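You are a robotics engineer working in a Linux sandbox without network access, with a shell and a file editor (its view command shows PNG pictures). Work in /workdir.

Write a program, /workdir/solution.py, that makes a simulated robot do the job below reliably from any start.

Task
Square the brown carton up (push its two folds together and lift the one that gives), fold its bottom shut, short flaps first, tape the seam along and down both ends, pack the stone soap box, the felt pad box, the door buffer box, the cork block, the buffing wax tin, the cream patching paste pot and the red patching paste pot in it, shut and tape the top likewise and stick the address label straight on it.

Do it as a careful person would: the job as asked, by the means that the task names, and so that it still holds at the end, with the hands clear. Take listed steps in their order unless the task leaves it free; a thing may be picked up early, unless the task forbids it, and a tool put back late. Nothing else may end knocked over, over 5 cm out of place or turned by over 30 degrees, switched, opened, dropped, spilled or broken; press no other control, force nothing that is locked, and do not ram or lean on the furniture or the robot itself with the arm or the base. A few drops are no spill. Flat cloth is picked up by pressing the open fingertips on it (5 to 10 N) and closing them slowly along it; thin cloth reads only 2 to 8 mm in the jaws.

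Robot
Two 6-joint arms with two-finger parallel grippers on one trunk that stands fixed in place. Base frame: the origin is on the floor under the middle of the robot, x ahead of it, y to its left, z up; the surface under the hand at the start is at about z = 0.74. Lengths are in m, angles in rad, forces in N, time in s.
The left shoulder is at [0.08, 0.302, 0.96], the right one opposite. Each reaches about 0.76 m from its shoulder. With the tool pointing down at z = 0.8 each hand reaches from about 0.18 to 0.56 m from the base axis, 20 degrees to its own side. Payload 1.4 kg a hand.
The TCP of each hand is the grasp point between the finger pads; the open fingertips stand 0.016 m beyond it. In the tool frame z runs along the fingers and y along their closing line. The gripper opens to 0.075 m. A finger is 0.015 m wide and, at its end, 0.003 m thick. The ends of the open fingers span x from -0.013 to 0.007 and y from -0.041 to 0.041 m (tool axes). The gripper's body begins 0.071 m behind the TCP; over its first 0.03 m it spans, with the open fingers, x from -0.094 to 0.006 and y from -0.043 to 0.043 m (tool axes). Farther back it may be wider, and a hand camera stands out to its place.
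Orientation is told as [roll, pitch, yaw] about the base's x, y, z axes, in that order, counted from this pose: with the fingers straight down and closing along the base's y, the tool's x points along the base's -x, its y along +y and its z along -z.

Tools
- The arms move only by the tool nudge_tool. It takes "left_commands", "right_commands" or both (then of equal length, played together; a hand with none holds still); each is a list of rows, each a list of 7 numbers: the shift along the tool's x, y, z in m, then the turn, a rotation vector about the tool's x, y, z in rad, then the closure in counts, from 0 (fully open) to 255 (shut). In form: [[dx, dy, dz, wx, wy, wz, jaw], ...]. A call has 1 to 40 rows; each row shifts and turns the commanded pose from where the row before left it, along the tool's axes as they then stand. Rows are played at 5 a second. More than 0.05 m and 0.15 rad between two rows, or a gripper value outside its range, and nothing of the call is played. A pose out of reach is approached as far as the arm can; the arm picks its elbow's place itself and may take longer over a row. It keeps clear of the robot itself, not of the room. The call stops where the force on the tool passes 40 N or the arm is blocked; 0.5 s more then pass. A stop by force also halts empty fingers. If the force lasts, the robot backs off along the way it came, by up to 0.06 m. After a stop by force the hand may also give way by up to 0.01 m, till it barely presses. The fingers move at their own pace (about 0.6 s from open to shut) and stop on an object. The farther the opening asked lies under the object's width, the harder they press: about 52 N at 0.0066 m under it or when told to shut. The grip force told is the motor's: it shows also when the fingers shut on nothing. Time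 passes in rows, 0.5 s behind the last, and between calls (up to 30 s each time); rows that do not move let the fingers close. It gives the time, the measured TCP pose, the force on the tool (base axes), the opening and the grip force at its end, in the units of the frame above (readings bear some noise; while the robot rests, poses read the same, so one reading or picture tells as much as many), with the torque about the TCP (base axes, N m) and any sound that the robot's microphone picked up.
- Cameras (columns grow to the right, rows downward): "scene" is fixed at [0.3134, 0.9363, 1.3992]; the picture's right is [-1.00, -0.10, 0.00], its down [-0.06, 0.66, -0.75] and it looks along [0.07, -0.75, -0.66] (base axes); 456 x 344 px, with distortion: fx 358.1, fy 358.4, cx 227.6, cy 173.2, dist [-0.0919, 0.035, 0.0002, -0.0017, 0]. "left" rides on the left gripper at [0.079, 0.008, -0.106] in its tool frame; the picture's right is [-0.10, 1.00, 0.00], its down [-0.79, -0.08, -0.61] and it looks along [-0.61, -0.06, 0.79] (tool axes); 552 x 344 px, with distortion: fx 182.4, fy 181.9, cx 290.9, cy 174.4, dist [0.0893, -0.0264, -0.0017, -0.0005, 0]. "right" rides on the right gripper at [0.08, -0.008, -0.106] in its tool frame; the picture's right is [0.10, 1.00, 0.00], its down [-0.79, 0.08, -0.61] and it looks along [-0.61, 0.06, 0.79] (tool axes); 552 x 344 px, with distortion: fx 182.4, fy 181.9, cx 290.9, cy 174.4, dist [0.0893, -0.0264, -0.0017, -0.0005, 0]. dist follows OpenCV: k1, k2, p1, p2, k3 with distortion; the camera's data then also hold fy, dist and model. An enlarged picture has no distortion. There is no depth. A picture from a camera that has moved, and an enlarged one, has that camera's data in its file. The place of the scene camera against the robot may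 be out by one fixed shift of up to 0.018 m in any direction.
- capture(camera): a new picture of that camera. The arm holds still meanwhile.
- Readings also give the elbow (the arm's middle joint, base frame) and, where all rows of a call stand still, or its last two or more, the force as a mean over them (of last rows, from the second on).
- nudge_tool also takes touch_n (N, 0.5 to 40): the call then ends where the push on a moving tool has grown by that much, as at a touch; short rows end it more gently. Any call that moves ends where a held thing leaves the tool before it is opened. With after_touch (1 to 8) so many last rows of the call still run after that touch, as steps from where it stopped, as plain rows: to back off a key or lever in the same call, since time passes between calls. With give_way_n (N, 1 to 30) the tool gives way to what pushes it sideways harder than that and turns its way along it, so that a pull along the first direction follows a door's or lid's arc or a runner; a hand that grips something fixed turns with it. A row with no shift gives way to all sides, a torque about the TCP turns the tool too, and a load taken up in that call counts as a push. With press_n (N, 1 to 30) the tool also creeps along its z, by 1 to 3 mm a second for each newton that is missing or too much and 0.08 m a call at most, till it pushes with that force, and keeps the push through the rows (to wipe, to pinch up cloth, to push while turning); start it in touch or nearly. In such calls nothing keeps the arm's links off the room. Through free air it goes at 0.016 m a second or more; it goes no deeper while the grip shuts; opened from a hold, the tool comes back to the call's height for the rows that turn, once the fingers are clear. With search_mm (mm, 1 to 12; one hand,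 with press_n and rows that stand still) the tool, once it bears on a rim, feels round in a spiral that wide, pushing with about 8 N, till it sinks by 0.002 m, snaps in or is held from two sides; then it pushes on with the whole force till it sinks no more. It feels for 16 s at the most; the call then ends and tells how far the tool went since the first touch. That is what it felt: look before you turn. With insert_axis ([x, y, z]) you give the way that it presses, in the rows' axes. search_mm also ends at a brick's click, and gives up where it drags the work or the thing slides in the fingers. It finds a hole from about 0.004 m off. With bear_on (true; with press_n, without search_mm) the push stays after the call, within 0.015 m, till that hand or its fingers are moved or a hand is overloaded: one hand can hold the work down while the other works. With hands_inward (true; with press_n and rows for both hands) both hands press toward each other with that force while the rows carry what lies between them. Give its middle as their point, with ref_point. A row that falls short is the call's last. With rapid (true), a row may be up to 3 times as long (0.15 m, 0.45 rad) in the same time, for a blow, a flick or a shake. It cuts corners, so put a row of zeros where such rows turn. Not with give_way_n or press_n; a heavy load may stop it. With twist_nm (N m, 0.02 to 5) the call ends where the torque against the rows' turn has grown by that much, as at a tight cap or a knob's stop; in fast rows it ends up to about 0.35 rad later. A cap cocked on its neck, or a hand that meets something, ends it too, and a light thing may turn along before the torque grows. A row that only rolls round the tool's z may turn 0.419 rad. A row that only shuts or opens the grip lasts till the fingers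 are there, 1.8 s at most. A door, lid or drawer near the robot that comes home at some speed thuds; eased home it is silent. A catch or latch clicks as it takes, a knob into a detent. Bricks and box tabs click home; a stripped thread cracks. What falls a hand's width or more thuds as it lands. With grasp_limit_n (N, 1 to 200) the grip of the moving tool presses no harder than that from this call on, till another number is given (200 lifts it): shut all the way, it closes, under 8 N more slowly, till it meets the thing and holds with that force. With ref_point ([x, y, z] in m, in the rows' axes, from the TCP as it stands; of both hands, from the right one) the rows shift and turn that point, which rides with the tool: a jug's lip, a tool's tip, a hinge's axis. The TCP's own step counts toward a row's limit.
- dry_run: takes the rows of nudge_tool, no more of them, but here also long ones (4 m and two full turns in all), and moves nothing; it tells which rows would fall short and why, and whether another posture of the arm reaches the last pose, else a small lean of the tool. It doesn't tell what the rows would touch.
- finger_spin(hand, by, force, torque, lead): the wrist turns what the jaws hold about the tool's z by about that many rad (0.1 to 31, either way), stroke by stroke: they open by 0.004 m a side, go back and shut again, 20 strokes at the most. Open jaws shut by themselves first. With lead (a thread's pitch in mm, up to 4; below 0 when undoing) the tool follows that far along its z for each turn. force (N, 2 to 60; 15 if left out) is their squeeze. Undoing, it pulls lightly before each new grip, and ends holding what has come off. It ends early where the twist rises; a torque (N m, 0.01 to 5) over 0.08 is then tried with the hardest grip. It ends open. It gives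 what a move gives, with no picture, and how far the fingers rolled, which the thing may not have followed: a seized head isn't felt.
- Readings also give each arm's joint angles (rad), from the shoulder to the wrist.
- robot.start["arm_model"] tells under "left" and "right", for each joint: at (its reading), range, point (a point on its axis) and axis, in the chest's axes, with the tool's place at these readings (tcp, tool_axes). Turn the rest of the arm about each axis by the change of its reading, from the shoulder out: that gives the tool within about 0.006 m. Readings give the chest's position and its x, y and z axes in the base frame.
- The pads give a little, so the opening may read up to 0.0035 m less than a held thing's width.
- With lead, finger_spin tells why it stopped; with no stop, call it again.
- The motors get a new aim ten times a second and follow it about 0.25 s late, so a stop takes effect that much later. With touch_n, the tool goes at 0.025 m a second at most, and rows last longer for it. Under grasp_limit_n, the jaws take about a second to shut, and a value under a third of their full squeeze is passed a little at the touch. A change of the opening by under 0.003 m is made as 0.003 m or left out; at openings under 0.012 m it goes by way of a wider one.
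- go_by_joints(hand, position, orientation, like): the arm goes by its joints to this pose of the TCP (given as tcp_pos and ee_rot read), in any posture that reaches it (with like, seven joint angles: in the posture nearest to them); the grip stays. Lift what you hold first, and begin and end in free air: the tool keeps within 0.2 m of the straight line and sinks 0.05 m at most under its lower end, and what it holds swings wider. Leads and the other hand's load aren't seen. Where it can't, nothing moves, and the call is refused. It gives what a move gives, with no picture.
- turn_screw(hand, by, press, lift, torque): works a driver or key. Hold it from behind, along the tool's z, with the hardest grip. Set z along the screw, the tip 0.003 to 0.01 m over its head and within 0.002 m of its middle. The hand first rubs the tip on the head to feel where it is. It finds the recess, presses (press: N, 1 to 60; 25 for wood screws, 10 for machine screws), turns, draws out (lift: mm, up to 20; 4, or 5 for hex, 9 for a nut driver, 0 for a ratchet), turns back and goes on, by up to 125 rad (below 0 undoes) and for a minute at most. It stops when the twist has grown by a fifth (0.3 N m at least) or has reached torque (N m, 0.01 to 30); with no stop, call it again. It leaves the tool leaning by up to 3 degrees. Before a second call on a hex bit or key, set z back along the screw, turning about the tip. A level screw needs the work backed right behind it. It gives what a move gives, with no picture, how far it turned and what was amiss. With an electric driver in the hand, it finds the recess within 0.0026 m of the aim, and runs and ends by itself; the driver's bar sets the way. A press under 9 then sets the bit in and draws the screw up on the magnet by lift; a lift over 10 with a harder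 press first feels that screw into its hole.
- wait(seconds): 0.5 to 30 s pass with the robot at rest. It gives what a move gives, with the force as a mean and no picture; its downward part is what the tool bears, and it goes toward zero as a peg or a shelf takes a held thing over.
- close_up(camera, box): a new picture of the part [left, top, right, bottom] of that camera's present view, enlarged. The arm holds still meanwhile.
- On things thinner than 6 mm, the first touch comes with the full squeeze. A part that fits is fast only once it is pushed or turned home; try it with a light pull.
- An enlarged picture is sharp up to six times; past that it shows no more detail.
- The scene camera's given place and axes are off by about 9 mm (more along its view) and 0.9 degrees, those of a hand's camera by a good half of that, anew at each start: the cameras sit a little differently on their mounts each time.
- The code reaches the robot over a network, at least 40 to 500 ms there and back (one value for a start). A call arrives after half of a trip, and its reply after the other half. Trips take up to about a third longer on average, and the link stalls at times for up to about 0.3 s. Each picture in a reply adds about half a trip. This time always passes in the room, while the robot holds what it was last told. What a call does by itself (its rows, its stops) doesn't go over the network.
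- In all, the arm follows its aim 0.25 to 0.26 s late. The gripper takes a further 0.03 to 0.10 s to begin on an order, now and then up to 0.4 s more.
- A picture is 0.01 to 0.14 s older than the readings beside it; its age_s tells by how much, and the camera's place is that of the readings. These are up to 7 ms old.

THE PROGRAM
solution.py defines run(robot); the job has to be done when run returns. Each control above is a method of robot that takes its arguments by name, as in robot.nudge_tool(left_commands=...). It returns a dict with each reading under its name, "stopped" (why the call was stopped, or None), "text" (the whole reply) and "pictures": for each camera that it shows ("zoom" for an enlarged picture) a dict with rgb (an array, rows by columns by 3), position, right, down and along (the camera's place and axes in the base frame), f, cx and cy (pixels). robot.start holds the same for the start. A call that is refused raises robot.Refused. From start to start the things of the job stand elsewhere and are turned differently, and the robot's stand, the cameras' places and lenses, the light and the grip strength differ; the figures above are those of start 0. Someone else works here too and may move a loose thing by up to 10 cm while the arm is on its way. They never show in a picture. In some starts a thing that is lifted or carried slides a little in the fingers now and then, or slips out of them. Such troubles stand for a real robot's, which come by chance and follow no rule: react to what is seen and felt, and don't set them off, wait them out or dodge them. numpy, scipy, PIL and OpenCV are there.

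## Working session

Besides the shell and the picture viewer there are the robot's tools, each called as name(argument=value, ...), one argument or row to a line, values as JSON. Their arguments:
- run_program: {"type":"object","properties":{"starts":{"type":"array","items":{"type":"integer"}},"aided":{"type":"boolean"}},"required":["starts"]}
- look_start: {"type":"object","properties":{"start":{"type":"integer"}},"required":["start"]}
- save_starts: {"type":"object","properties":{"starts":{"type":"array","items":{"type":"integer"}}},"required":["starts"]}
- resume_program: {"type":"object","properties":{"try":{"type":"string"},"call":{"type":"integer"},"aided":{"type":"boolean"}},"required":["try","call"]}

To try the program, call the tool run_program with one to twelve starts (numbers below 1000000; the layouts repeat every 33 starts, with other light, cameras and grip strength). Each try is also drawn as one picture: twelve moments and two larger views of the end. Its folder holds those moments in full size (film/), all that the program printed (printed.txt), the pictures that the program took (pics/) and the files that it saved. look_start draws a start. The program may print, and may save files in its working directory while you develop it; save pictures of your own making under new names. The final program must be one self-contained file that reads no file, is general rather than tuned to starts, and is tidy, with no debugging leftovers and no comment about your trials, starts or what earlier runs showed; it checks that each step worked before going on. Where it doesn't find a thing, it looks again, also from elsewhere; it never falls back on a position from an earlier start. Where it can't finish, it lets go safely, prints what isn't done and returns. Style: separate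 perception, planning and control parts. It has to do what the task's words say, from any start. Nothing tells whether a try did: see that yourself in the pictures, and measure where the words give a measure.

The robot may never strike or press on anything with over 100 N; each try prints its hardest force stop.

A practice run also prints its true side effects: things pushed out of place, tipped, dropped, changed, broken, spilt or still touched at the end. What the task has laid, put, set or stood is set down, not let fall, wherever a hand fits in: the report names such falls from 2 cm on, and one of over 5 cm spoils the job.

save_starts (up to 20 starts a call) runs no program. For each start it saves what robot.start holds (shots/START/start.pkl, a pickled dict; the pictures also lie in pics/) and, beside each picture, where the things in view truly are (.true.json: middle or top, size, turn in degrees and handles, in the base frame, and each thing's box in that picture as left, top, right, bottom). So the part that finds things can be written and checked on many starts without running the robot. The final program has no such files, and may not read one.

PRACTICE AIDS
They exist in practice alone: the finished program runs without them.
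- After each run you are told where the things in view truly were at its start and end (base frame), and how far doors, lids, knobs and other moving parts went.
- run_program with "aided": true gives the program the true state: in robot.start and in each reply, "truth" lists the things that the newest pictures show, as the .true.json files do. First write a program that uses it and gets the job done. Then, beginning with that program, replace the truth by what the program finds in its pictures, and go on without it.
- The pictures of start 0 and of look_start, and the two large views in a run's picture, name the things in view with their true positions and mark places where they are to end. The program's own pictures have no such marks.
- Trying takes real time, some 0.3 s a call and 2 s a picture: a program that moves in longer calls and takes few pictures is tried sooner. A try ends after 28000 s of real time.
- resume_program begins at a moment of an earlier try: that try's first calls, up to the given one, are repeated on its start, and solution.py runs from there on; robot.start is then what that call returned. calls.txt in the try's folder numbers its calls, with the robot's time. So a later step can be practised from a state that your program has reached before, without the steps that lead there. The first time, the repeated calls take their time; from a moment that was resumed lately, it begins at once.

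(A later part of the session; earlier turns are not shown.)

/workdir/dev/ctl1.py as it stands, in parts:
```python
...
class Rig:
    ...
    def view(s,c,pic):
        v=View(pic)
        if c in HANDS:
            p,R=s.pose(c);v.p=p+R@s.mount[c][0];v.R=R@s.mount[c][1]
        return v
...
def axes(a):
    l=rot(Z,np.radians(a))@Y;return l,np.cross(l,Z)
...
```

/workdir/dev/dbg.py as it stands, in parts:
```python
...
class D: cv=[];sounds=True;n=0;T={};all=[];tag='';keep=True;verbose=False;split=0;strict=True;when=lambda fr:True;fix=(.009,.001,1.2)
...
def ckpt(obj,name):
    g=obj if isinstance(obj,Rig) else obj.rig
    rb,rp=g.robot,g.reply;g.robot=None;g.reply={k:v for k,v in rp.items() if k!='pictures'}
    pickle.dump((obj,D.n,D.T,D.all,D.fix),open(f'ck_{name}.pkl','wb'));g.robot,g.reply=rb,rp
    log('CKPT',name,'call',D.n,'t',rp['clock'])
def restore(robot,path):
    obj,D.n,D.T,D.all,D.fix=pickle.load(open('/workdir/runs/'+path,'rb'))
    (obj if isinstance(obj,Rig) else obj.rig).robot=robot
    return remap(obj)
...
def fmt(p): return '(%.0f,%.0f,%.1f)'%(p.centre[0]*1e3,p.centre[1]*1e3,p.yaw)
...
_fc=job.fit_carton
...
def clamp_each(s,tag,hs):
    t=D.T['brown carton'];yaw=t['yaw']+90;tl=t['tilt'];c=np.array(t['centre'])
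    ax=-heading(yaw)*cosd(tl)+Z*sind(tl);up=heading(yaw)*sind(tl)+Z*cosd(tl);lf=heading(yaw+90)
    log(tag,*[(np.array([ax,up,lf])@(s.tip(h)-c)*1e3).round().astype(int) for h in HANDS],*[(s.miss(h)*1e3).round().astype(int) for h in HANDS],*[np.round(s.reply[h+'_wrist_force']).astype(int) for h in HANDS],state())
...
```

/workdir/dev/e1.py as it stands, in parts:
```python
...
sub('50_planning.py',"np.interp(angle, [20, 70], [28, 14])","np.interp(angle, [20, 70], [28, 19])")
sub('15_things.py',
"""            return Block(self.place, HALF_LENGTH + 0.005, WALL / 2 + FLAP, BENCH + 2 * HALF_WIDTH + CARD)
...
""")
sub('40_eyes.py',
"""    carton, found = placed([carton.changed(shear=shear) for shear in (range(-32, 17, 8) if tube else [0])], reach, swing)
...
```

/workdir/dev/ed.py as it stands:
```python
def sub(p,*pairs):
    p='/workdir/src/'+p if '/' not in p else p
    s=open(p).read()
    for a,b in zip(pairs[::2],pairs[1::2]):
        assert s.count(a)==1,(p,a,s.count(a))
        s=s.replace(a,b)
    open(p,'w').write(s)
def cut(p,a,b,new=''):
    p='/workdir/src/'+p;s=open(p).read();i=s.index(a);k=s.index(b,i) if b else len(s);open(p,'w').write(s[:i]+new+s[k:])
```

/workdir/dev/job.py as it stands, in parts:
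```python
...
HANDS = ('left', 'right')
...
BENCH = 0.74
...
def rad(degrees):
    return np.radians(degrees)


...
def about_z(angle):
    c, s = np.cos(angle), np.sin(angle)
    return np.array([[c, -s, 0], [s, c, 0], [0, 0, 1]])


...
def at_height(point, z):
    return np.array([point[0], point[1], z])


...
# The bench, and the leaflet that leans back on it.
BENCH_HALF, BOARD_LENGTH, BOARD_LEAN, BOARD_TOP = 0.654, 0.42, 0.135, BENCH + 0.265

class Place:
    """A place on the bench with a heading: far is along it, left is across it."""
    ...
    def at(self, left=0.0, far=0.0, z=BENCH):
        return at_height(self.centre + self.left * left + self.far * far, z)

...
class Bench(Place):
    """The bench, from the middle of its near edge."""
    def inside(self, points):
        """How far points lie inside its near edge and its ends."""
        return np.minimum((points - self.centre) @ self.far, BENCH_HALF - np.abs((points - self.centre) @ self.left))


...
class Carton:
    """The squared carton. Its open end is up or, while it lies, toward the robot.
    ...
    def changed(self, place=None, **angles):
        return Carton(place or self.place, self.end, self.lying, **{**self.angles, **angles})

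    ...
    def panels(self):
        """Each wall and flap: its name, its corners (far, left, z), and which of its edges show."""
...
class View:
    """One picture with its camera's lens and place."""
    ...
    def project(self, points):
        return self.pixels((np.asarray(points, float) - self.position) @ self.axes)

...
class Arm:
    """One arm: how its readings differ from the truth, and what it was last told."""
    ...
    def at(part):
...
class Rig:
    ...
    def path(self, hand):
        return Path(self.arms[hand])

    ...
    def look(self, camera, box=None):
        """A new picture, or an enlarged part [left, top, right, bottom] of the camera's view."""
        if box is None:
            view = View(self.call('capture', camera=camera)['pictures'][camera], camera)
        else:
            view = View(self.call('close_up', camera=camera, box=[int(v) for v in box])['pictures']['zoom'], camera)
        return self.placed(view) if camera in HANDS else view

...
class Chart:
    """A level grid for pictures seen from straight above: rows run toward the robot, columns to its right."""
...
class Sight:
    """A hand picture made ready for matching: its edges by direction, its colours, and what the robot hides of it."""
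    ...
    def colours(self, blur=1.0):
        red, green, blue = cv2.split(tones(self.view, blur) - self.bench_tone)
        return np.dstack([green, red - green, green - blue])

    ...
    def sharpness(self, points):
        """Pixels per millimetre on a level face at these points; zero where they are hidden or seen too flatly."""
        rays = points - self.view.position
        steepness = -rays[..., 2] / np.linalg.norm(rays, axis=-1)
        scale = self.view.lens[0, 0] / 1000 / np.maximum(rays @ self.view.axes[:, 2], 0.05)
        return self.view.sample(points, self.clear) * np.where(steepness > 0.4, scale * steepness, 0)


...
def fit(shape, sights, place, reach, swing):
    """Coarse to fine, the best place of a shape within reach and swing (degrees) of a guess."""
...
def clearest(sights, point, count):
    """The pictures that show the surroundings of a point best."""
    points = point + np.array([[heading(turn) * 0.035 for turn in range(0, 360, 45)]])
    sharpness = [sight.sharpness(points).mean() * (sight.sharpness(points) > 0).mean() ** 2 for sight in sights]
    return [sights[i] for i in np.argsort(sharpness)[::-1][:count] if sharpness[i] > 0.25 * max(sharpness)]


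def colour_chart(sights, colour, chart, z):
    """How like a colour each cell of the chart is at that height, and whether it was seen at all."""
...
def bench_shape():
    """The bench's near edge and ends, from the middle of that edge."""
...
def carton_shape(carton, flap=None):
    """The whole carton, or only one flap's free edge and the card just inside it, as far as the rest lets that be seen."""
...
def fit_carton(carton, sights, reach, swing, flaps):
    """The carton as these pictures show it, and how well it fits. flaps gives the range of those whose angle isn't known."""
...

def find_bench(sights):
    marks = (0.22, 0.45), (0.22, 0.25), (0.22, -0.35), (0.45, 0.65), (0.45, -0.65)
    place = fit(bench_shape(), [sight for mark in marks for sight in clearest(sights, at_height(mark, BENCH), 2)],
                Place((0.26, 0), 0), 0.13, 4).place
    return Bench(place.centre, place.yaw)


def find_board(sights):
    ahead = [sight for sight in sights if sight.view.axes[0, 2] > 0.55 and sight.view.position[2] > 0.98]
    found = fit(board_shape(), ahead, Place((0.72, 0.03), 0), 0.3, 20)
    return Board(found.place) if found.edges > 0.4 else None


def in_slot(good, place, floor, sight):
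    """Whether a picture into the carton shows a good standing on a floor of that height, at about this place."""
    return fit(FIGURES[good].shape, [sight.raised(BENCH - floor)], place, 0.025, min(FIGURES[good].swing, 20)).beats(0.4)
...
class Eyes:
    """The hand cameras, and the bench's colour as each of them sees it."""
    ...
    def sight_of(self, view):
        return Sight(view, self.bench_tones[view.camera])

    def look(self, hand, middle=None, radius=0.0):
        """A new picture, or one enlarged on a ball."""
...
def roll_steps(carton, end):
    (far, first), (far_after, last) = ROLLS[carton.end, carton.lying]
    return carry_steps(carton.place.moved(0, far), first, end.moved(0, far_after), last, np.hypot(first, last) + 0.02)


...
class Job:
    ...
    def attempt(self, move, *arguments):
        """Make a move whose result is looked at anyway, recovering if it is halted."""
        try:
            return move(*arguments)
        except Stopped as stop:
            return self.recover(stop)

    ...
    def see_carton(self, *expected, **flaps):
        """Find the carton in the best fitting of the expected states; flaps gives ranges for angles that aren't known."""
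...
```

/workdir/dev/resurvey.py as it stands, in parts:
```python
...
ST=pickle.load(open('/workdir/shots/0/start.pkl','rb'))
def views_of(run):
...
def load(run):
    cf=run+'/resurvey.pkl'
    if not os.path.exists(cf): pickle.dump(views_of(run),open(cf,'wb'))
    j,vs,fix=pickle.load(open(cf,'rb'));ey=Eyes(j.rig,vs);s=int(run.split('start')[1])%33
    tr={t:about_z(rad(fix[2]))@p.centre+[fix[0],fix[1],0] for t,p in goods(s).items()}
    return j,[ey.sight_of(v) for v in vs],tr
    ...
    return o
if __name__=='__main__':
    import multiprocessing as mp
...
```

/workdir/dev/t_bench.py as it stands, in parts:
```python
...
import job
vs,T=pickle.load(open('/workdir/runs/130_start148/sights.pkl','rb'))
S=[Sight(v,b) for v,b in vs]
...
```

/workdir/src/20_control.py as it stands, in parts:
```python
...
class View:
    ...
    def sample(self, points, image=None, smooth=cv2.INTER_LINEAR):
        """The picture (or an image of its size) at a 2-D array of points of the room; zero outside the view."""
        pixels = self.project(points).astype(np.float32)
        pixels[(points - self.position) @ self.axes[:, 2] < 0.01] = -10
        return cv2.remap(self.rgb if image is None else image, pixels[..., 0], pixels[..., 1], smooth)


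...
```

```bash
cd /workdir/dev; cat > e2.py <<'EOF'
from ed import *
sub('15_things.py','BENCH_HALF, BOARD_LENGTH, BOARD_LEAN, BOARD_TOP = 0.654, 0.42,','BENCH_HALF, BENCH_DEPTH = 0.654, 0.7\nBOARD_LENGTH, BOARD_LEAN, BOARD_TOP = 0.42,',
'''        """How far points lie inside its near edge and its ends."""
        return np.minimum((points - self.centre) @ self.far, BENCH_HALF - np.abs((points - self.centre) @ self.left))
''','''        """How far points lie inside its edges."""
        offsets = points - self.at(0, BENCH_DEPTH / 2)
        return np.minimum(BENCH_DEPTH / 2 - np.abs(offsets @ self.far), BENCH_HALF - np.abs(offsets @ self.left))
''')
sub('40_eyes.py','''def find_bench(sights):
    marks = (0.22, 0.45), (0.22, 0.25), (0.22, -0.35), (0.45, 0.65), (0.45, -0.65)
    place = fit(bench_shape(), [sight for mark in marks for sight in clearest(sights, at_height(mark, BENCH), 2)],
                Place((0.26, 0), 0), 0.13, 4).place
''','''def find_bench(sights):
    """Roughly by where its colour ends all round, since the floor before it may look alike; then by its edges."""
    chart = Chart((0.04, 1.16), (-0.88, 0.88), 0.01)
    likeness, seen = colour_chart(sights, 'bench', chart, BENCH)
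    likeness, points = likeness[seen], chart.points(BENCH)[seen]

    def contrast(bench):
        depths = bench.inside(points)
        return likeness[abs(depths - 0.04) < 0.04].mean() - likeness[abs(depths + 0.04) < 0.04].mean()

    rough = max((Bench((x, y), 0) for x in np.arange(0.13, 0.39, 0.01) for y in np.arange(-0.14, 0.14, 0.01)), key=contrast)
    marks = (0.22, 0.45), (0.22, 0.25), (0.22, -0.35), (0.45, 0.65), (0.45, -0.65)
    place = fit(bench_shape(), [sight for mark in marks for sight in clearest(sights, at_height(mark, BENCH), 2)],
                rough, 0.025, 4).place
''')
EOF
PYTHONPATH=.:$PYTHONPATH python3 e2.py && python3 build.py; cat > t_bench2.py <<'EOF'
from resurvey import *
import job
_f=job.fit;G=[]
def f(shape,s,place,*a): G.append(place);return _f(shape,s,place,*a)
job.fit=f
def one(run):
    try:
        if '130_start148' in run:
            vs,T=pickle.load(open(run+'/sights.pkl','rb'));S=[Sight(v,b) for v,b in vs];old='346'
        else:
            cf=run+'/resurvey.pkl'
            if not os.path.exists(cf): pickle.dump(views_of(run),open(cf,'wb'))
            j,vs,fix=pickle.load(open(cf,'rb'));ey=Eyes(j.rig,vs);S=[ey.sight_of(v) for v in vs];old=fmt(j.bench)
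        t=time.time();b=find_bench(S)
        return f"{run[14:]} L{int(run.split('start')[1])%33} old {old} rough {fmt(G[-1])} new {fmt(b)} {time.time()-t:.1f}s"
    except Exception as e: return run[-11:]+repr(e)
if __name__=='__main__':
    import multiprocessing as mp
    cv2.setNumThreads(1)
    R=['/workdir/runs/130_start148']+sorted({r.split('start')[1]:r for r in sorted(os.path.dirname(f) for f in glob.glob('/workdir/runs/1*/ck_00.pkl')+glob.glob('/workdir/runs/0[89]*/resurvey.pkl'))}.values())
    for o in mp.Pool(2).imap(one,R): print(o,flush=True)
EOF
(PYTHONPATH=.:$PYTHONPATH python3 t_bench2.py > ../tmp/bench2.txt 2>&1 &) ; cd ..; cat > solution.py <<'EOF'
import sys; sys.path.insert(0,'/workdir/dev')
from dbg import *
def run(robot):
    def each(s,tag,hs):
        kp=D.keep;D.keep=False;s.look('scene');D.keep=kp;clamp_each(s,tag,hs)
    D.verbose=['clamp'];D.split=3;D.each=each
    j=restore(robot,'130_start155/ck_02.pkl')
    after=Carton(j.stations.fold,'bottom',False)
    j.attempt(j.hands.clamp,j.carton,roll_steps(j.carton,after.place))
    j.see_carton(after,j.carton)
    ckpt(j,'r1')
EOF
```

```text
(no output)
```

resume_program(
  try="130_start155",
  call=131,
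  aided=true,
)

```text
start 155: the program ran to its end; ended at 348 s after 50 calls; force stops 0; side effects: none; picture: runs/131_start155/film.png
truly, at the start (base frame, m): stone soap box middle [0.344, 0.462, 0.754], turned -29.0 degrees; brown carton inside top [0.44, 0.155, 0.818], turned -90.0 degrees; felt pad box middle [0.49, 0.51, 0.756], turned 140.0 degrees; door buffer box middle [0.671, 0.221, 0.752], turned 13.0 degrees; cork block middle [0.662, 0.002, 0.753], turned 145.0 degrees; buffing wax tin middle [0.456, 0.381, 0.755], turned -111.0 degrees; patching paste pot middle [0.62, 0.431, 0.76], turned -41.0 degrees; patching paste pot middle [0.502, 0.306, 0.76], turned 99.0 degrees; address label middle [0.56, -0.365, 0.815], turned -90.0 degrees; brown carton back bottom flap middle [0.396, 0.005, 0.751], turned to 0.0 degrees (shut 90.0, open 0.0); brown carton front bottom flap middle [0.396, 0.155, 0.742], turned to 0.0 degrees (shut 90.0, open 0.0); brown carton left bottom flap middle [0.4, 0.19, 0.748], turned to 0.0 degrees (shut 90.0, open 0.0); brown carton back wall middle [0.485, 0.005, 0.751], turned to 178.0 degrees (shut 90.0, open 0.0); brown carton left wall middle [0.485, 0.19, 0.748], turned to 2.0 degrees (shut 90.0, open 0.0); brown carton back top flap middle [0.574, 0.005, 0.751], turned to 0.0 degrees (shut 90.0, open 0.0); brown carton front top flap middle [0.574, 0.155, 0.742], turned to 0.0 degrees (shut 90.0, open 0.0)
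truly, at the end (base frame, m): brown carton middle [0.337, -0.009, 0.866], turned -74.0 degrees; stone soap box middle [0.344, 0.462, 0.754], turned -29.0 degrees; brown carton inside top [0.41, 0.012, 0.911], turned -74.0 degrees; felt pad box middle [0.49, 0.51, 0.756], turned 140.0 degrees; door buffer box middle [0.378, 0.362, 0.752], turned 11.0 degrees; cork block middle [0.542, 0.383, 0.753], turned 99.0 degrees; buffing wax tin middle [0.456, 0.381, 0.755], turned -111.0 degrees; patching paste pot middle [0.62, 0.431, 0.76], turned -41.0 degrees; patching paste pot middle [0.502, 0.306, 0.76], turned 99.0 degrees; address label middle [0.56, -0.365, 0.815], turned -90.0 degrees; brown carton left bottom flap middle [0.384, 0.103, 0.951], turned to 0.1 degrees (shut 90.0, open 0.0); brown carton right bottom flap middle [0.443, -0.113, 0.951], turned to 0.0 degrees (shut 90.0, open 0.0); brown carton left wall middle [0.384, 0.103, 0.866], turned to 76.9 degrees (shut 90.0, open 0.0); brown carton front bottom flap middle [0.337, -0.009, 0.955], turned to 0.4 degrees (shut 90.0, open 0.0); brown carton right wall middle [0.443, -0.113, 0.866], turned to 76.9 degrees (shut 90.0, open 0.0); brown carton left top flap middle [0.384, 0.103, 0.782], turned to -0.0 degrees (shut 90.0, open 0.0)
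truly, parts that move: brown carton back bottom flap turns from 90 (shut) to 0 (open) degrees: 0 at the start, 0 to 0 on the way, 0 at the end; brown carton front bottom flap turns from 90 (shut) to 0 (open) degrees: 0 at the start, 0 to 0.4 on the way, 0.4 at the end; brown carton left bottom flap turns from 90 (shut) to 0 (open) degrees: 0 at the start, 0 to 0.1 on the way, 0.1 at the end; brown carton back wall turns from 90 (shut) to 0 (open) degrees: 178 at the start, 45 to 178 on the way, 87.6 at the end; brown carton left wall turns from 90 (shut) to 0 (open) degrees: 2 at the start, 2 to 135 on the way, 76.9 at the end; brown carton back top flap turns from 90 (shut) to 0 (open) degrees: 0 at the start, 0 to 0 on the way, 0 at the end; brown carton front top flap turns from 90 (shut) to 0 (open) degrees: 0 at the start, 0 to 0.1 on the way, 0.1 at the end; brown carton left top flap turns from 90 (shut) to 0 (open) degrees: 0 at the start, 0 to 0 on the way, -0 at the end
```

```bash
cd /workdir; cat tmp/bench2.txt; cat runs/131_start155/log.txt; sed -n 38,40p src/50_planning.py
```

```text
130_start148 L16 old 346 rough (190,60,0.0) new (182,51,0.5) 1.2s
084_start33 L0 old (231,48,0.2) rough (230,50,0.0) new (231,46,0.2) 1.2s
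084_start36 L3 old (252,-108,-0.9) rough (250,-110,0.0) new (250,-107,-1.0) 1.4s
084_start39 L6 old (188,-52,-0.0) rough (190,-50,0.0) new (188,-52,-0.1) 1.3s
084_start43 L10 old (329,66,2.5) rough (340,80,0.0) new (329,66,2.4) 1.3s
085_start44 L11 old (287,40,-2.8) rough (290,20,0.0) new (288,41,-2.8) 1.0s
085_start49 L16 old (343,52,-0.4) rough (190,60,0.0) new (182,49,0.3) 1.4s
085_start51 L18 old (296,37,-1.8) rough (300,30,0.0) new (295,37,-1.8) 1.1s
085_start55 L22 old (251,98,-1.5) rough (250,90,0.0) new (252,99,-1.6) 1.2s
091_start59 L26 old (332,115,2.7) rough (330,120,0.0) new (332,116,2.6) 1.1s
091_start60 L27 old (195,7,3.1) rough (200,30,0.0) new (195,7,2.9) 1.2s
091_start62 L29 old (243,105,0.0) rough (240,110,0.0) new (243,105,-0.0) 1.1s
091_start65 L32 old (193,0,0.3) rough (190,0,0.0) new (193,-0,-0.0) 1.1s
102_start74 L8 old (289,1,0.9) rough (280,10,0.0) new (289,-0,0.7) 1.6s
102_start75 L9 old (304,-97,0.6) rough (300,-90,0.0) new (304,-98,0.7) 1.2s
102_start76 L10 old (329,65,2.5) rough (330,80,0.0) new (329,64,2.4) 1.3s
102_start78 L12 old (278,-5,-0.4) rough (270,0,0.0) new (279,-7,-0.5) 1.2s
111_start79 L13 old (235,-58,-2.1) rough (240,-70,0.0) new (235,-58,-2.1) 1.9s
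111_start80 L14 old (241,-51,0.7) rough (230,-50,0.0) new (240,-52,0.6) 1.2s
111_start81 L15 old (302,-96,0.7) rough (300,-90,0.0) new (302,-96,0.7) 1.2s
111_start83 L17 old (244,-56,-2.1) rough (260,-70,0.0) new (243,-57,-2.4) 1.2s
115_start85 L19 old (245,-2,-0.4) rough (240,0,0.0) new (246,-1,-0.3) 1.3s
115_start86 L20 old (243,1,1.8) rough (240,10,0.0) new (243,-0,1.6) 1.1s
115_start87 L21 old (233,44,0.1) rough (230,50,0.0) new (232,46,-0.1) 1.3s
115_start89 L23 old (296,44,0.1) rough (290,50,0.0) new (296,44,0.1) 1.2s
119_start107 L8 old (289,2,0.9) rough (290,10,0.0) new (290,2,1.0) 1.5s
119_start109 L10 old (330,64,2.5) rough (330,80,0.0) new (329,65,2.4) 1.1s
119_start111 L12 old (279,-5,-0.3) rough (270,0,0.0) new (280,-6,-0.2) 1.6s
119_start90 L24 old (233,-2,0.0) rough (230,0,0.0) new (233,-1,0.1) 1.2s
119_start91 L25 old (234,-103,0.7) rough (220,-100,0.0) new (234,-104,0.5) 1.7s
119_start94 L28 old (297,-49,0.0) rough (290,-50,0.0) new (296,-50,-0.2) 1.1s
119_start96 L30 old (227,1,0.3) rough (220,10,0.0) new (227,-1,0.4) 1.7s
119_start97 L31 old (191,58,1.6) rough (190,60,0.0) new (191,58,1.6) 1.2s
121_start100 L1 old (253,49,-0.2) rough (250,50,0.0) new (254,50,-0.2) 1.6s
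121_start101 L2 old (299,-6,-1.6) rough (300,-20,0.0) new (299,-5,-1.6) 1.2s
121_start102 L3 old (251,-108,-0.9) rough (250,-110,0.0) new (251,-109,-1.0) 1.6s
121_start103 L4 old (236,3,1.4) rough (230,10,0.0) new (237,2,1.3) 1.1s
121_start104 L5 old (248,2,0.5) rough (240,10,0.0) new (247,3,0.4) 1.7s
121_start105 L6 old (188,-51,0.1) rough (190,-50,0.0) new (188,-51,-0.1) 1.2s
121_start106 L7 old (300,7,2.5) rough (310,20,0.0) new (300,7,2.4) 1.1s
121_start108 L9 old (304,-97,0.7) rough (290,-90,0.0) new (303,-97,0.6) 1.4s
121_start112 L13 old (234,-57,-2.0) rough (350,-70,0.0) new (325,-62,-1.8) 1.0s
121_start122 L23 old (294,44,0.1) rough (290,50,0.0) new (295,46,0.1) 1.3s
121_start123 L24 old (232,-1,0.1) rough (230,0,0.0) new (232,-1,0.0) 1.3s
121_start127 L28 old (297,-50,-0.1) rough (290,-50,0.0) new (296,-50,-0.1) 1.0s
130_start155 L23 old (295,43,0.1) rough (290,50,0.0) new (295,44,-0.0) 0.8s
 .3 [ 35  69 123] [  32   76 -113] [ 0  0 -2] [3 1 5] [4 2 0] [-5 -2  1] |[464, 71, 742] y-86 t0
 .6 [ 37  70 117] [  32   79 -106] [ 0 -6 -1] [4 8 8] [ 2  4 -1] [-4 -5  1] |[464, 72, 742] y-86 t0
 .9 [ 37  70 116] [  32   79 -106] [-1 -7 -1] [4 9 8] [5 5 0] [-7 -8  1] |[464, 72, 742] y-86 t0
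 .3 [ 36  70 121] [  34   70 -115] [-1 -2 -5] [ 3 -1  2] [ 0  1 -2] [-7 -2  1] |[464, 72, 742] y-86 t0
 .6 [ 36  72 115] [  34   72 -108] [ 1 -7 -2] [3 7 5] [-2  3 -2] [-4 -6  2] |[466, 73, 742] y-86 t0
 .9 [ 36  73 114] [  34   72 -108] [ 2 -8 -2] [3 7 5] [ 2  5 -2] [-6 -6  2] |[466, 73, 742] y-86 t0
 .3 [ 37  68 116] [  34   76 -106] [-2 -8 -7] [1 7 0] [-1  5 -4] [ 1 -4 -3] |[456, 70, 758] y-86 t6
 .6 [ 38  70 116] [  34   76 -107] [-2 -8 -5] [ 0  6 -1] [ 0  4 -5] [ 0 -4 -4] |[442, 68, 778] y-87 t16
 .9 [ 37  72 116] [  35   77 -106] [-1 -8 -5] [-1  6 -2] [ 0  4 -4] [ 0 -4 -4] |[428, 67, 799] y-87 t26
 .12 [ 36  73 118] [  36   80 -104] [ 0 -8 -6] [ 0  6 -1] [ 0  4 -5] [ 0 -4 -4] |[410, 64, 823] y-87 t38
 .15 [ 35  80 108] [  42   81 -114] [ 0 -8 -6] [ 0  7 -1] [ 0  3 -4] [ 1 -4 -4] W=81.9 |[386, 72, 851] y-85 t54
 .18 [ 40  87 102] [  45   76 -120] [ -1 -10  -3] [1 5 1] [6 6 1] [-6 -5 -3] W=80.4 |[348, 57, 892] y-81 t86
 .21 [ 39  85 103] [  45   78 -119] [ -3 -11  -3] [1 5 3] [5 5 0] [-6 -4 -2] W=80.0 |[342, 18, 898] y-77 t89
 .24 [ 40  85 103] [  44   79 -121] [  0 -10  -2] [-4  3  2] [5 3 1] [-6 -5 -2] W=79.6 |[337, -16, 899] y-75 t90
 .27 [ 40  86 103] [  44   78 -121] [ 1 -9 -2] [-4  3  2] [6 4 1] [-8 -4 -3] W=79.6 |[337, -16, 899] y-75 t90
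 .30 [ 39  86 102] [  42   77 -121] [ 0 -9  1] [-2  4  4] [0 5 3] [ 1 -4  2] W=79.4 |[339, -16, 886] y-74 t89
 .33 [ 41  85 101] [  44   77 -122] [ 0 -9  1] [-3  4  4] [-1  4  4] [ 1 -4  3] W=79.1 |[338, -15, 871] y-74 t90
 .36 [41 86 99] [  41   76 -123] [  2 -10   5] [-3  4  4] [-2  4  5] [ 1 -4  2] W=78.2 |[339, -14, 869] y-74 t90
 .39 [ 41  90 100] [  39   75 -131] [ 6 -5  2] [-1 -1 -1] [-1  0  3] [-6  0  0] W=76.9 |[339, -11, 866] y-74 t90
 .42 [ 36  86 122] [  44   74 -150] [ 0 -2 -4] [-1 -2  4] [ 6 -3  0] [-8  0 -1] W=76.9 |[339, -11, 866] y-74 t90
 .45 [ 99  88 127] [  99   74 -157] [ 3 -4 -1] [ 0 -2 -1] [ 0 -1 -3] [-1  1 -2] W=76.9 |[339, -11, 866] y-74 t90
#181 t=346 see<run bottom  (415,-6,16.2) s-14 0.64/e0.55/v0.84 0.28/e0.24/v0.89 err(17,2,0.1) W=76.9 |[339, -11, 866] y-74 t90
CKPT r1 call 181 t 346.3
ROLLS = {('bottom', True): ((-0.039, 0.072), (-0.006, 0.165)), ('bottom', False): ((-0.057, 0.108), (-0.018, 0.135)),
         ('top', True): ((-0.041, 0.07), (-0.008, 0.095))}
```

```bash
cd /workdir/dev; grep -n "def look" -A22 ../src/20_control.py; grep -n "def placed" -A10 ../src/20_control.py;  grep -n "class Carton" -A62 ../src/15_things.py; for d in ../runs/128_*; do echo -n "$(basename $d) "; grep -o "at [0-9]* s" $d/printed.txt | awk '{printf "%d ", $2-p; p=$2}'; echo; done; cat > t_b3.py <<'EOF'
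from resurvey import *
run='/workdir/runs/121_start112'
j,vs,fix=pickle.load(open(run+'/resurvey.pkl','rb'));ey=Eyes(j.rig,vs);S=[ey.sight_of(v) for v in vs]
ch=Chart((0.04,1.16),(-0.88,0.88),0.003)
pts=ch.points(BENCH);tot=np.zeros((*ch.shape,3));W=np.zeros(ch.shape)
for s in S:
    w=s.sharpness(pts)**3;tot+=w[...,None]*s.view.sample(pts,s.view.rgb.astype(np.float32));W+=w
im=(tot/np.maximum(W,1e-9)[...,None]).astype(np.uint8)
lk=colour_chart(S,'bench',ch,BENCH)[0]
cv2.imwrite('/workdir/tmp/m.png',np.hstack([im[...,::-1],np.dstack([lk*255]*3).astype(np.uint8)]))
EOF
PYTHONPATH=.:$PYTHONPATH python3 t_b3.py
```

```text
265:    def look(self, camera, box=None):
266-        """A new picture, or an enlarged part [left, top, right, bottom] of the camera's view."""
267-        if box is None:
268-            view = View(self.call('capture', camera=camera)['pictures'][camera], camera)
269-        else:
270-            view = View(self.call('close_up', camera=camera, box=[int(v) for v in box])['pictures']['zoom'], camera)
271-        return self.placed(view) if camera in HANDS else view
272-
273-    def placed(self, view):
274-        """A hand camera's view, given the place that this camera truly has now."""
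275-        hand, other = view.camera, HANDS[view.camera == 'left']
276-        arm = self.arms[hand]
277-        view.joints, view.loads, view.opening = arm.read_joints(self.reply), arm.loads(), self.width(hand)
278-        view.other_arm = arm_balls(other, self.pose(other), hand_hull(self.width(other)))
279-        arm.place_camera(view)
280-        return view
281-
282-
273:    def placed(self, view):
274-        """A hand camera's view, given the place that this camera truly has now."""
275-        hand, other = view.camera, HANDS[view.camera == 'left']
276-        arm = self.arms[hand]
277-        view.joints, view.loads, view.opening = arm.read_joints(self.reply), arm.loads(), self.width(hand)
278-        view.other_arm = arm_balls(other, self.pose(other), hand_hull(self.width(other)))
279-        arm.place_camera(view)
280-        return view
281-
282-
84:class Carton:
85-    """The squared carton. Its open end is up or, while it lies, toward the robot.
86-
87-    end is 'bottom' or 'top': which that end is. Its flaps' angles are counted inward from straight."""
88-
89-    def __init__(self, place, end, lying, **angles):
90-        self.place, self.end, self.lying = place, end, lying
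91-        self.angles = {'shear': 0.0, 'left': 0.0, 'right': 0.0, 'far': 0.0, 'near': 0.0, **angles}
92-
93-    def changed(self, place=None, **angles):
94-        return Carton(place or self.place, self.end, self.lying, **{**self.angles, **angles})
95-
96-    def is_tube(self):
97-        """Whether no flap keeps it square yet."""
98-        return self.end == 'bottom' and self.angles['left'] < 45
99-
100-    def is_shut(self):
101-        return self.angles['far'] == self.angles['near'] == 90
102-
103-    def corner(self, shear):
104-        """From the standing carton's middle to its far left corner, were it sheared that far."""
105-        return self.place.left * (HALF_LENGTH + HALF_WIDTH * sind(shear)) + self.place.far * HALF_WIDTH * cosd(shear)
106-
107-    def encloses(self, place):
108-        return Block(self.place, HALF_LENGTH, HALF_WIDTH, BENCH).level_distances(place.centre) < 0
109-
110-    def block(self):
111-        shear = abs(self.angles['shear'])
112-        if self.lying:
113-            return Block(self.place, HALF_LENGTH + 0.005 + HALF_WIDTH * sind(shear), WALL / 2 + FLAP,
114-                         BENCH + 2 * HALF_WIDTH * cosd(shear) + CARD)
115-        flaps = [self.angles[name] for name in SHORT_FLAPS + LONG_FLAPS]
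116-        beyond = FLAP * sind(max(0, -min(flaps))) + HALF_WIDTH * sind(shear) * self.is_tube()
117-        return Block(self.place, HALF_LENGTH + 0.004 + beyond, HALF_WIDTH + 0.004,
118-                     RIM[self.end] + CARD + FLAP * max(0, *cosd(flaps)))
119-
120-    def panels(self):
121-        """Each wall and flap: its name, its corners (far, left, z), and which of its edges show."""
122-        left = HALF_LENGTH + 0.001
123-        far, skew = HALF_WIDTH * cosd(self.angles['shear']) + 0.001, HALF_WIDTH * sind(self.angles['shear'])
124-        ring = np.array([(far, left + skew, 0), (far, skew - left, 0), (-far, -left - skew, 0), (-far, left - skew, 0)])
125-        rim, panels = RIM[self.end], []
126-        for i, name in enumerate(('far', 'right', 'near', 'left')):
127-            a, b, angle = ring[i], ring[(i + 1) % 4], self.angles[name]
128-            hinge, bent = Z * (rim - SHORT_DROP * (i % 2) * (not self.is_shut())), abs(angle) > 15
129-            flap = FLAP * (Z * cosd(angle) + unit(cross(b - a, Z)) * sind(angle))
130-            panels.append(('wall', [a + Z * BENCH, b + Z * BENCH, b + hinge, a + hinge], (0, 1, 2, 3) if bent else (0, 1, 3)))
131-            panels.append((name, [a + hinge, b + hinge, b + hinge + flap, a + hinge + flap], () if self.is_shut() else (1, 2, 3)))
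132-        if self.lying:
133-            panels = [(name, [(rim - WALL / 2 - z, y, BENCH + far + 0.001 + x) for x, y, z in corners], edges)
134-                      for name, corners, edges in panels]
135-        elif self.end == 'top':
136-            panels.append(('floor', ring + Z * (BENCH + 0.004), ()))
137-        return panels
138-
139-
140-class Good:
141-    """One of the things to pack. Its place's heading is along its length."""
142-
143-    def __init__(self, name, colour, length, width, height):
144-        self.name, self.colour, self.round = name, colour, length == width
145-        self.length, self.width, self.height = length, width, height
146-
128_start146 66 124 65 26 108 100 47 283 108 101 42 75 
128_start147 76 196 80 33 112 106 49 285 114 106 48 75 
128_start148 
128_start149 72 130 67 27 110 105 51 306 115 106 46 75 
128_start150 76 124 81 28 116 109 52 341 119 107 48 77 
128_start151 72 118 68 32 110 105 52 349 112 105 50 79 
128_start152 68 56 76 27 108 104 49 54 242 85 160 106 48 77 
128_start153 57 109 61 30 125 96 46 270 101 97 43 69 
128_start154 64 80 76 54 133 101 48 72 255 105 409 68 107 
128_start155 73 136 88 211 45 
128_start156 59 105 62 29 100 96 47 272 105 96 61 68 
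128_start157 67 176 64 30 110 100 49 289 111 98 46 75 
```

View /workdir/tmp/m.png

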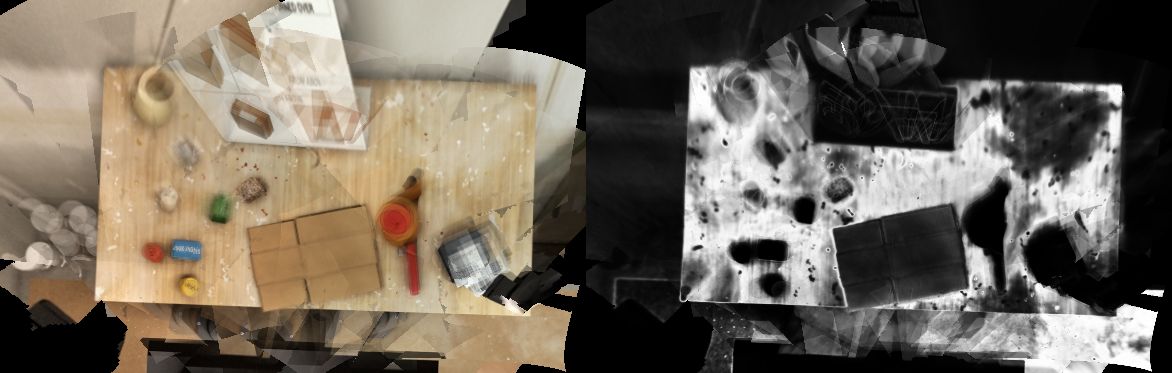

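```bash
cd /workdir/dev; cat > t_b4.py <<'EOF'
from resurvey import *
ch=Chart((0.04,1.16),(-0.88,0.88),0.005)
def one(run):
    if '130_start148' in run:
        vs,T=pickle.load(open(run+'/sights.pkl','rb'));S=[Sight(v,b) for v,b in vs];old=(.182,.051,.5)
    else:
        j,vs,fix=pickle.load(open(run+'/resurvey.pkl','rb'));ey=Eyes(j.rig,vs);S=[ey.sight_of(v) for v in vs];old=(*j.bench.centre[:2],j.bench.yaw)
        if 'start49' in run: old=(.182,.051,.5)
    pts=ch.points(BENCH);tot=np.zeros((*ch.shape,3));W=np.zeros(ch.shape)
    for s in S:
        w=s.sharpness(pts);tot+=w[...,None]*s.view.sample(pts,s.colours());W+=w
    return run[14:],old,colour_chart(S,'bench',ch,BENCH),(tot/np.maximum(W,1e-3)[...,None]).astype(np.float32)
if __name__=='__main__':
    import multiprocessing as mp
    cv2.setNumThreads(1)
    R=['/workdir/runs/130_start148']+sorted(os.path.dirname(f) for f in glob.glob('/workdir/runs/*/resurvey.pkl'))
    pickle.dump(mp.Pool(2).map(one,R),open('../tmp/benches.pkl','wb'))
EOF
(PYTHONPATH=.:$PYTHONPATH python3 t_b4.py > ../tmp/bench4.txt 2>&1 &)
cat > t_155.py <<'EOF'
from resurvey import *
import job
run='/workdir/runs/128_start155'
j=pickle.load(open('/workdir/runs/130_start155/ck_02.pkl','rb'))[0]
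def sight(k,cam):
    p=glob.glob(f'{run}/pics/{k:03d}_zoom.png')[0];d=json.load(open(p[:-4]+'.json'));d['rgb']=cv2.imread(p)[...,::-1]
    v=View(d,cam);L=j.rig.lenses[cam];a=j.rig.arms[cam];m=Arm(cam,ST).mount
    return v,a,m,L
def load2(ks):
    S=[]
    for k,cam in zip(ks,HANDS):
        v,a,m,L=sight(k,cam)
        ref=pickle.load(open(glob.glob(f'/workdir/runs/131_start155/v/*_{cam[0]}z_*.pkl')[0],'rb'))[0]
        p=sorted(glob.glob('/workdir/runs/131_start155/pics/*_zoom.json'))[HANDS.index(cam)];r=json.load(open(p));r['rgb']=ref.rgb;r=View(r,cam)
        turn=ref.axes@r.axes.T
        print(k,'moved',(v.position-r.position).round(3))
        v.position=ref.position+turn@(v.position-r.position);v.axes=turn@v.axes
        v.tool,v.opening,v.other_arm=ref.tool,ref.opening,ref.other_arm
        S.append(j.eyes.sight_of(v))
    return S
def draw(S,c):
    o=[]
    for s in S:
        im=s.view.rgb[...,::-1].copy();R=about_z(rad(c.place.yaw))
        for n,cs,e in c.panels():
            u=s.view.project(at_height(c.place.centre,0)+np.array(cs)@R.T).astype(np.int32);cv2.polylines(im,[u],True,(255,255,0),1,cv2.LINE_AA)
        o.append(im)
    return np.hstack(o)
if __name__=='__main__':
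    ims=[]
    for ks,fl in(((264,265),{}),((287,288),dict(left=(0,115),right=(0,115)))):
        S=load2(ks);c0=Carton(j.stations.fold,'bottom',False)
        for reach,swing in((0.035,14),(0.13,45)):
            c,f=job._fc(c0,S,reach,swing,{}) if hasattr(job,'_fc') else job.fit_carton(c0,S,reach,swing,{});print(ks,reach,fmt(c.place),c.angles,f.score,f.edges)
            if reach<.1: ims.append(draw(S,c))
        for sh in range(-72,17,8):
            f=fit(carton_shape(c0.changed(shear=sh)),S,c0.place,.06,45);print('  ',sh,fmt(f.place),round(f.score,2),round(f.edges,2))
    cv2.imwrite('/workdir/tmp/m.png',np.vstack(ims))
EOF
PYTHONPATH=.:$PYTHONPATH timeout 100 python3 -c "
import dbg;dbg.D.keep=False
import runpy;runpy.run_path('t_155.py',run_name='__main__')"
```

```text
264 moved [0.007 0.621 0.002]
265 moved [-0.008 -0.619 -0.003]
(264, 265) 0.035 (383,-28,11.4) {'shear': 14, 'left': 0.0, 'right': 0.0, 'far': 0.0, 'near': 0.0} 0.3488656818243556 0.2664858851341955
(264, 265) 0.13 (355,-23,-39.4) {'shear': -12, 'left': 0.0, 'right': 0.0, 'far': 0.0, 'near': 0.0} 0.35706040117804827 0.2955985191279309
   -72 (359,-8,-25.9) 0.35 0.25
   -64 (372,-8,-30.7) 0.36 0.26
   -56 (372,-7,-32.4) 0.36 0.27
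   -48 (361,-9,-32.2) 0.37 0.28
   -40 (384,-17,-34.4) 0.37 0.28
   -32 (362,-5,5.0) 0.32 0.22
   -24 (367,-12,-37.5) 0.32 0.26
   -16 (430,-55,-26.5) 0.28 0.23
   -8 (395,43,38.9) 0.28 0.24
   0 (392,-19,25.2) 0.3 0.23
   8 (388,-23,17.4) 0.34 0.26
   16 (385,-28,9.9) 0.35 0.26
287 moved [0.006 0.621 0.001]
288 moved [-0.01  -0.619 -0.001]
(287, 288) 0.035 (449,29,25.8) {'shear': 8, 'left': 0.0, 'right': 0.0, 'far': 0.0, 'near': 0.0} 0.31820478663255286 0.29665990534144693
(287, 288) 0.13 (329,55,49.4) {'shear': 14, 'left': 0.0, 'right': 0.0, 'far': 0.0, 'near': 0.0} 0.31005325258317534 0.2801622718052738
   -72 (416,23,-27.4) 0.3 0.27
   -64 (411,25,-28.5) 0.3 0.28
   -56 (426,-8,8.4) 0.32 0.28
   -48 (423,-14,0.9) 0.31 0.28
   -40 (385,49,12.7) 0.33 0.31
   -32 (377,18,-28.8) 0.28 0.25
   -24 (368,13,-28.6) 0.31 0.29
   -16 (436,51,-15.9) 0.29 0.28
   -8 (377,45,53.9) 0.28 0.26
   0 (415,26,55.4) 0.3 0.28
   8 (364,45,52.4) 0.29 0.27
   16 (437,24,19.0) 0.31 0.28
```

View /workdir/tmp/m.png

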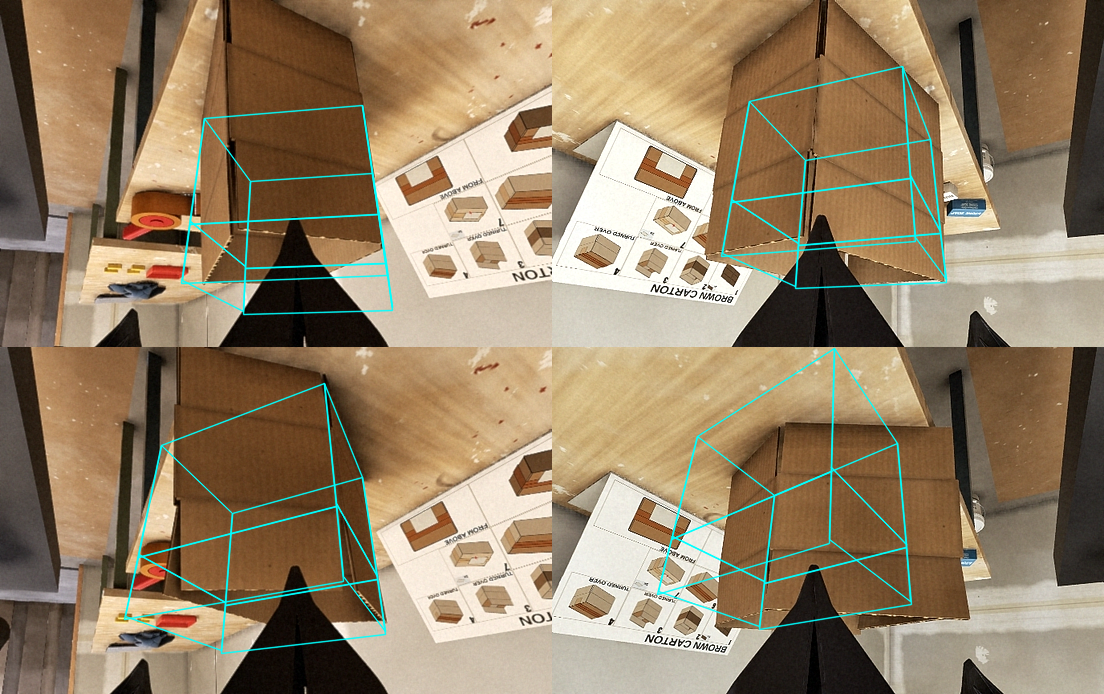

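```bash
cd /workdir/dev; sed -i 's/_zoom.json.))\[HANDS.index(cam)\]/_zoom.json'"'"'))[HANDS.index(cam)-2]/' t_155.py; ls ../runs/131_start155/pics/*_zoom.json | tail -3; sed -i 's/range(-72,17,8)/range(-56,17,8)/' t_155.py; PYTHONPATH=.:$PYTHONPATH timeout 100 python3 -c "
import dbg;dbg.D.keep=False
import runpy;runpy.run_path('t_155.py',run_name='__main__')"; cat ../tmp/bench4.txt; ls -la ../tmp/benches.pkl
```

```text
../runs/131_start155/pics/160_zoom.json
../runs/131_start155/pics/210_zoom.json
../runs/131_start155/pics/211_zoom.json
264 moved [0.001 0.001 0.004]
265 moved [-0.002 -0.    -0.004]
(264, 265) 0.035 (413,2,14.2) {'shear': -6, 'left': 0.0, 'right': 0.0, 'far': 0.0, 'near': 0.0} 0.676857383867071 0.5561847789963443
(264, 265) 0.13 (413,2,14.2) {'shear': -6, 'left': 0.0, 'right': 0.0, 'far': 0.0, 'near': 0.0} 0.6767716992382512 0.5566666666666666
   -56 (394,-60,14.3) 0.58 0.43
   -48 (400,-49,14.1) 0.61 0.44
   -40 (406,-42,14.3) 0.61 0.45
   -32 (410,-32,14.3) 0.59 0.45
   -24 (412,-20,14.2) 0.58 0.45
   -16 (413,-8,14.2) 0.6 0.48
   -8 (413,2,14.2) 0.65 0.53
   0 (411,10,14.2) 0.61 0.47
   8 (408,20,14.2) 0.58 0.46
   16 (403,30,14.4) 0.58 0.44
287 moved [-0.001  0.002  0.004]
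288 moved [-0.003 -0.    -0.002]
(287, 288) 0.035 (399,-16,27.6) {'shear': -14, 'left': 0.0, 'right': 0.0, 'far': 0.0, 'near': 0.0} 0.40371849901652435 0.3566892563477004
(287, 288) 0.13 (440,25,57.3) {'shear': -36, 'left': 0.0, 'right': 0.0, 'far': 0.0, 'near': 0.0} 0.5016305154359342 0.48701232271564765
   -56 (435,49,58.0) 0.49 0.45
   -48 (443,28,59.6) 0.52 0.48
   -40 (439,30,57.2) 0.57 0.53
   -32 (444,16,58.7) 0.47 0.46
   -24 (451,4,59.5) 0.44 0.41
   -16 (434,-2,51.9) 0.38 0.35
   -8 (398,46,56.8) 0.42 0.41
   0 (372,-18,13.6) 0.41 0.4
   8 (370,-37,19.1) 0.36 0.34
   16 (377,-40,14.7) 0.33 0.31
-rw-r--r-- 1 agent agent 75837746 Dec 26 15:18 ../tmp/benches.pkl
```

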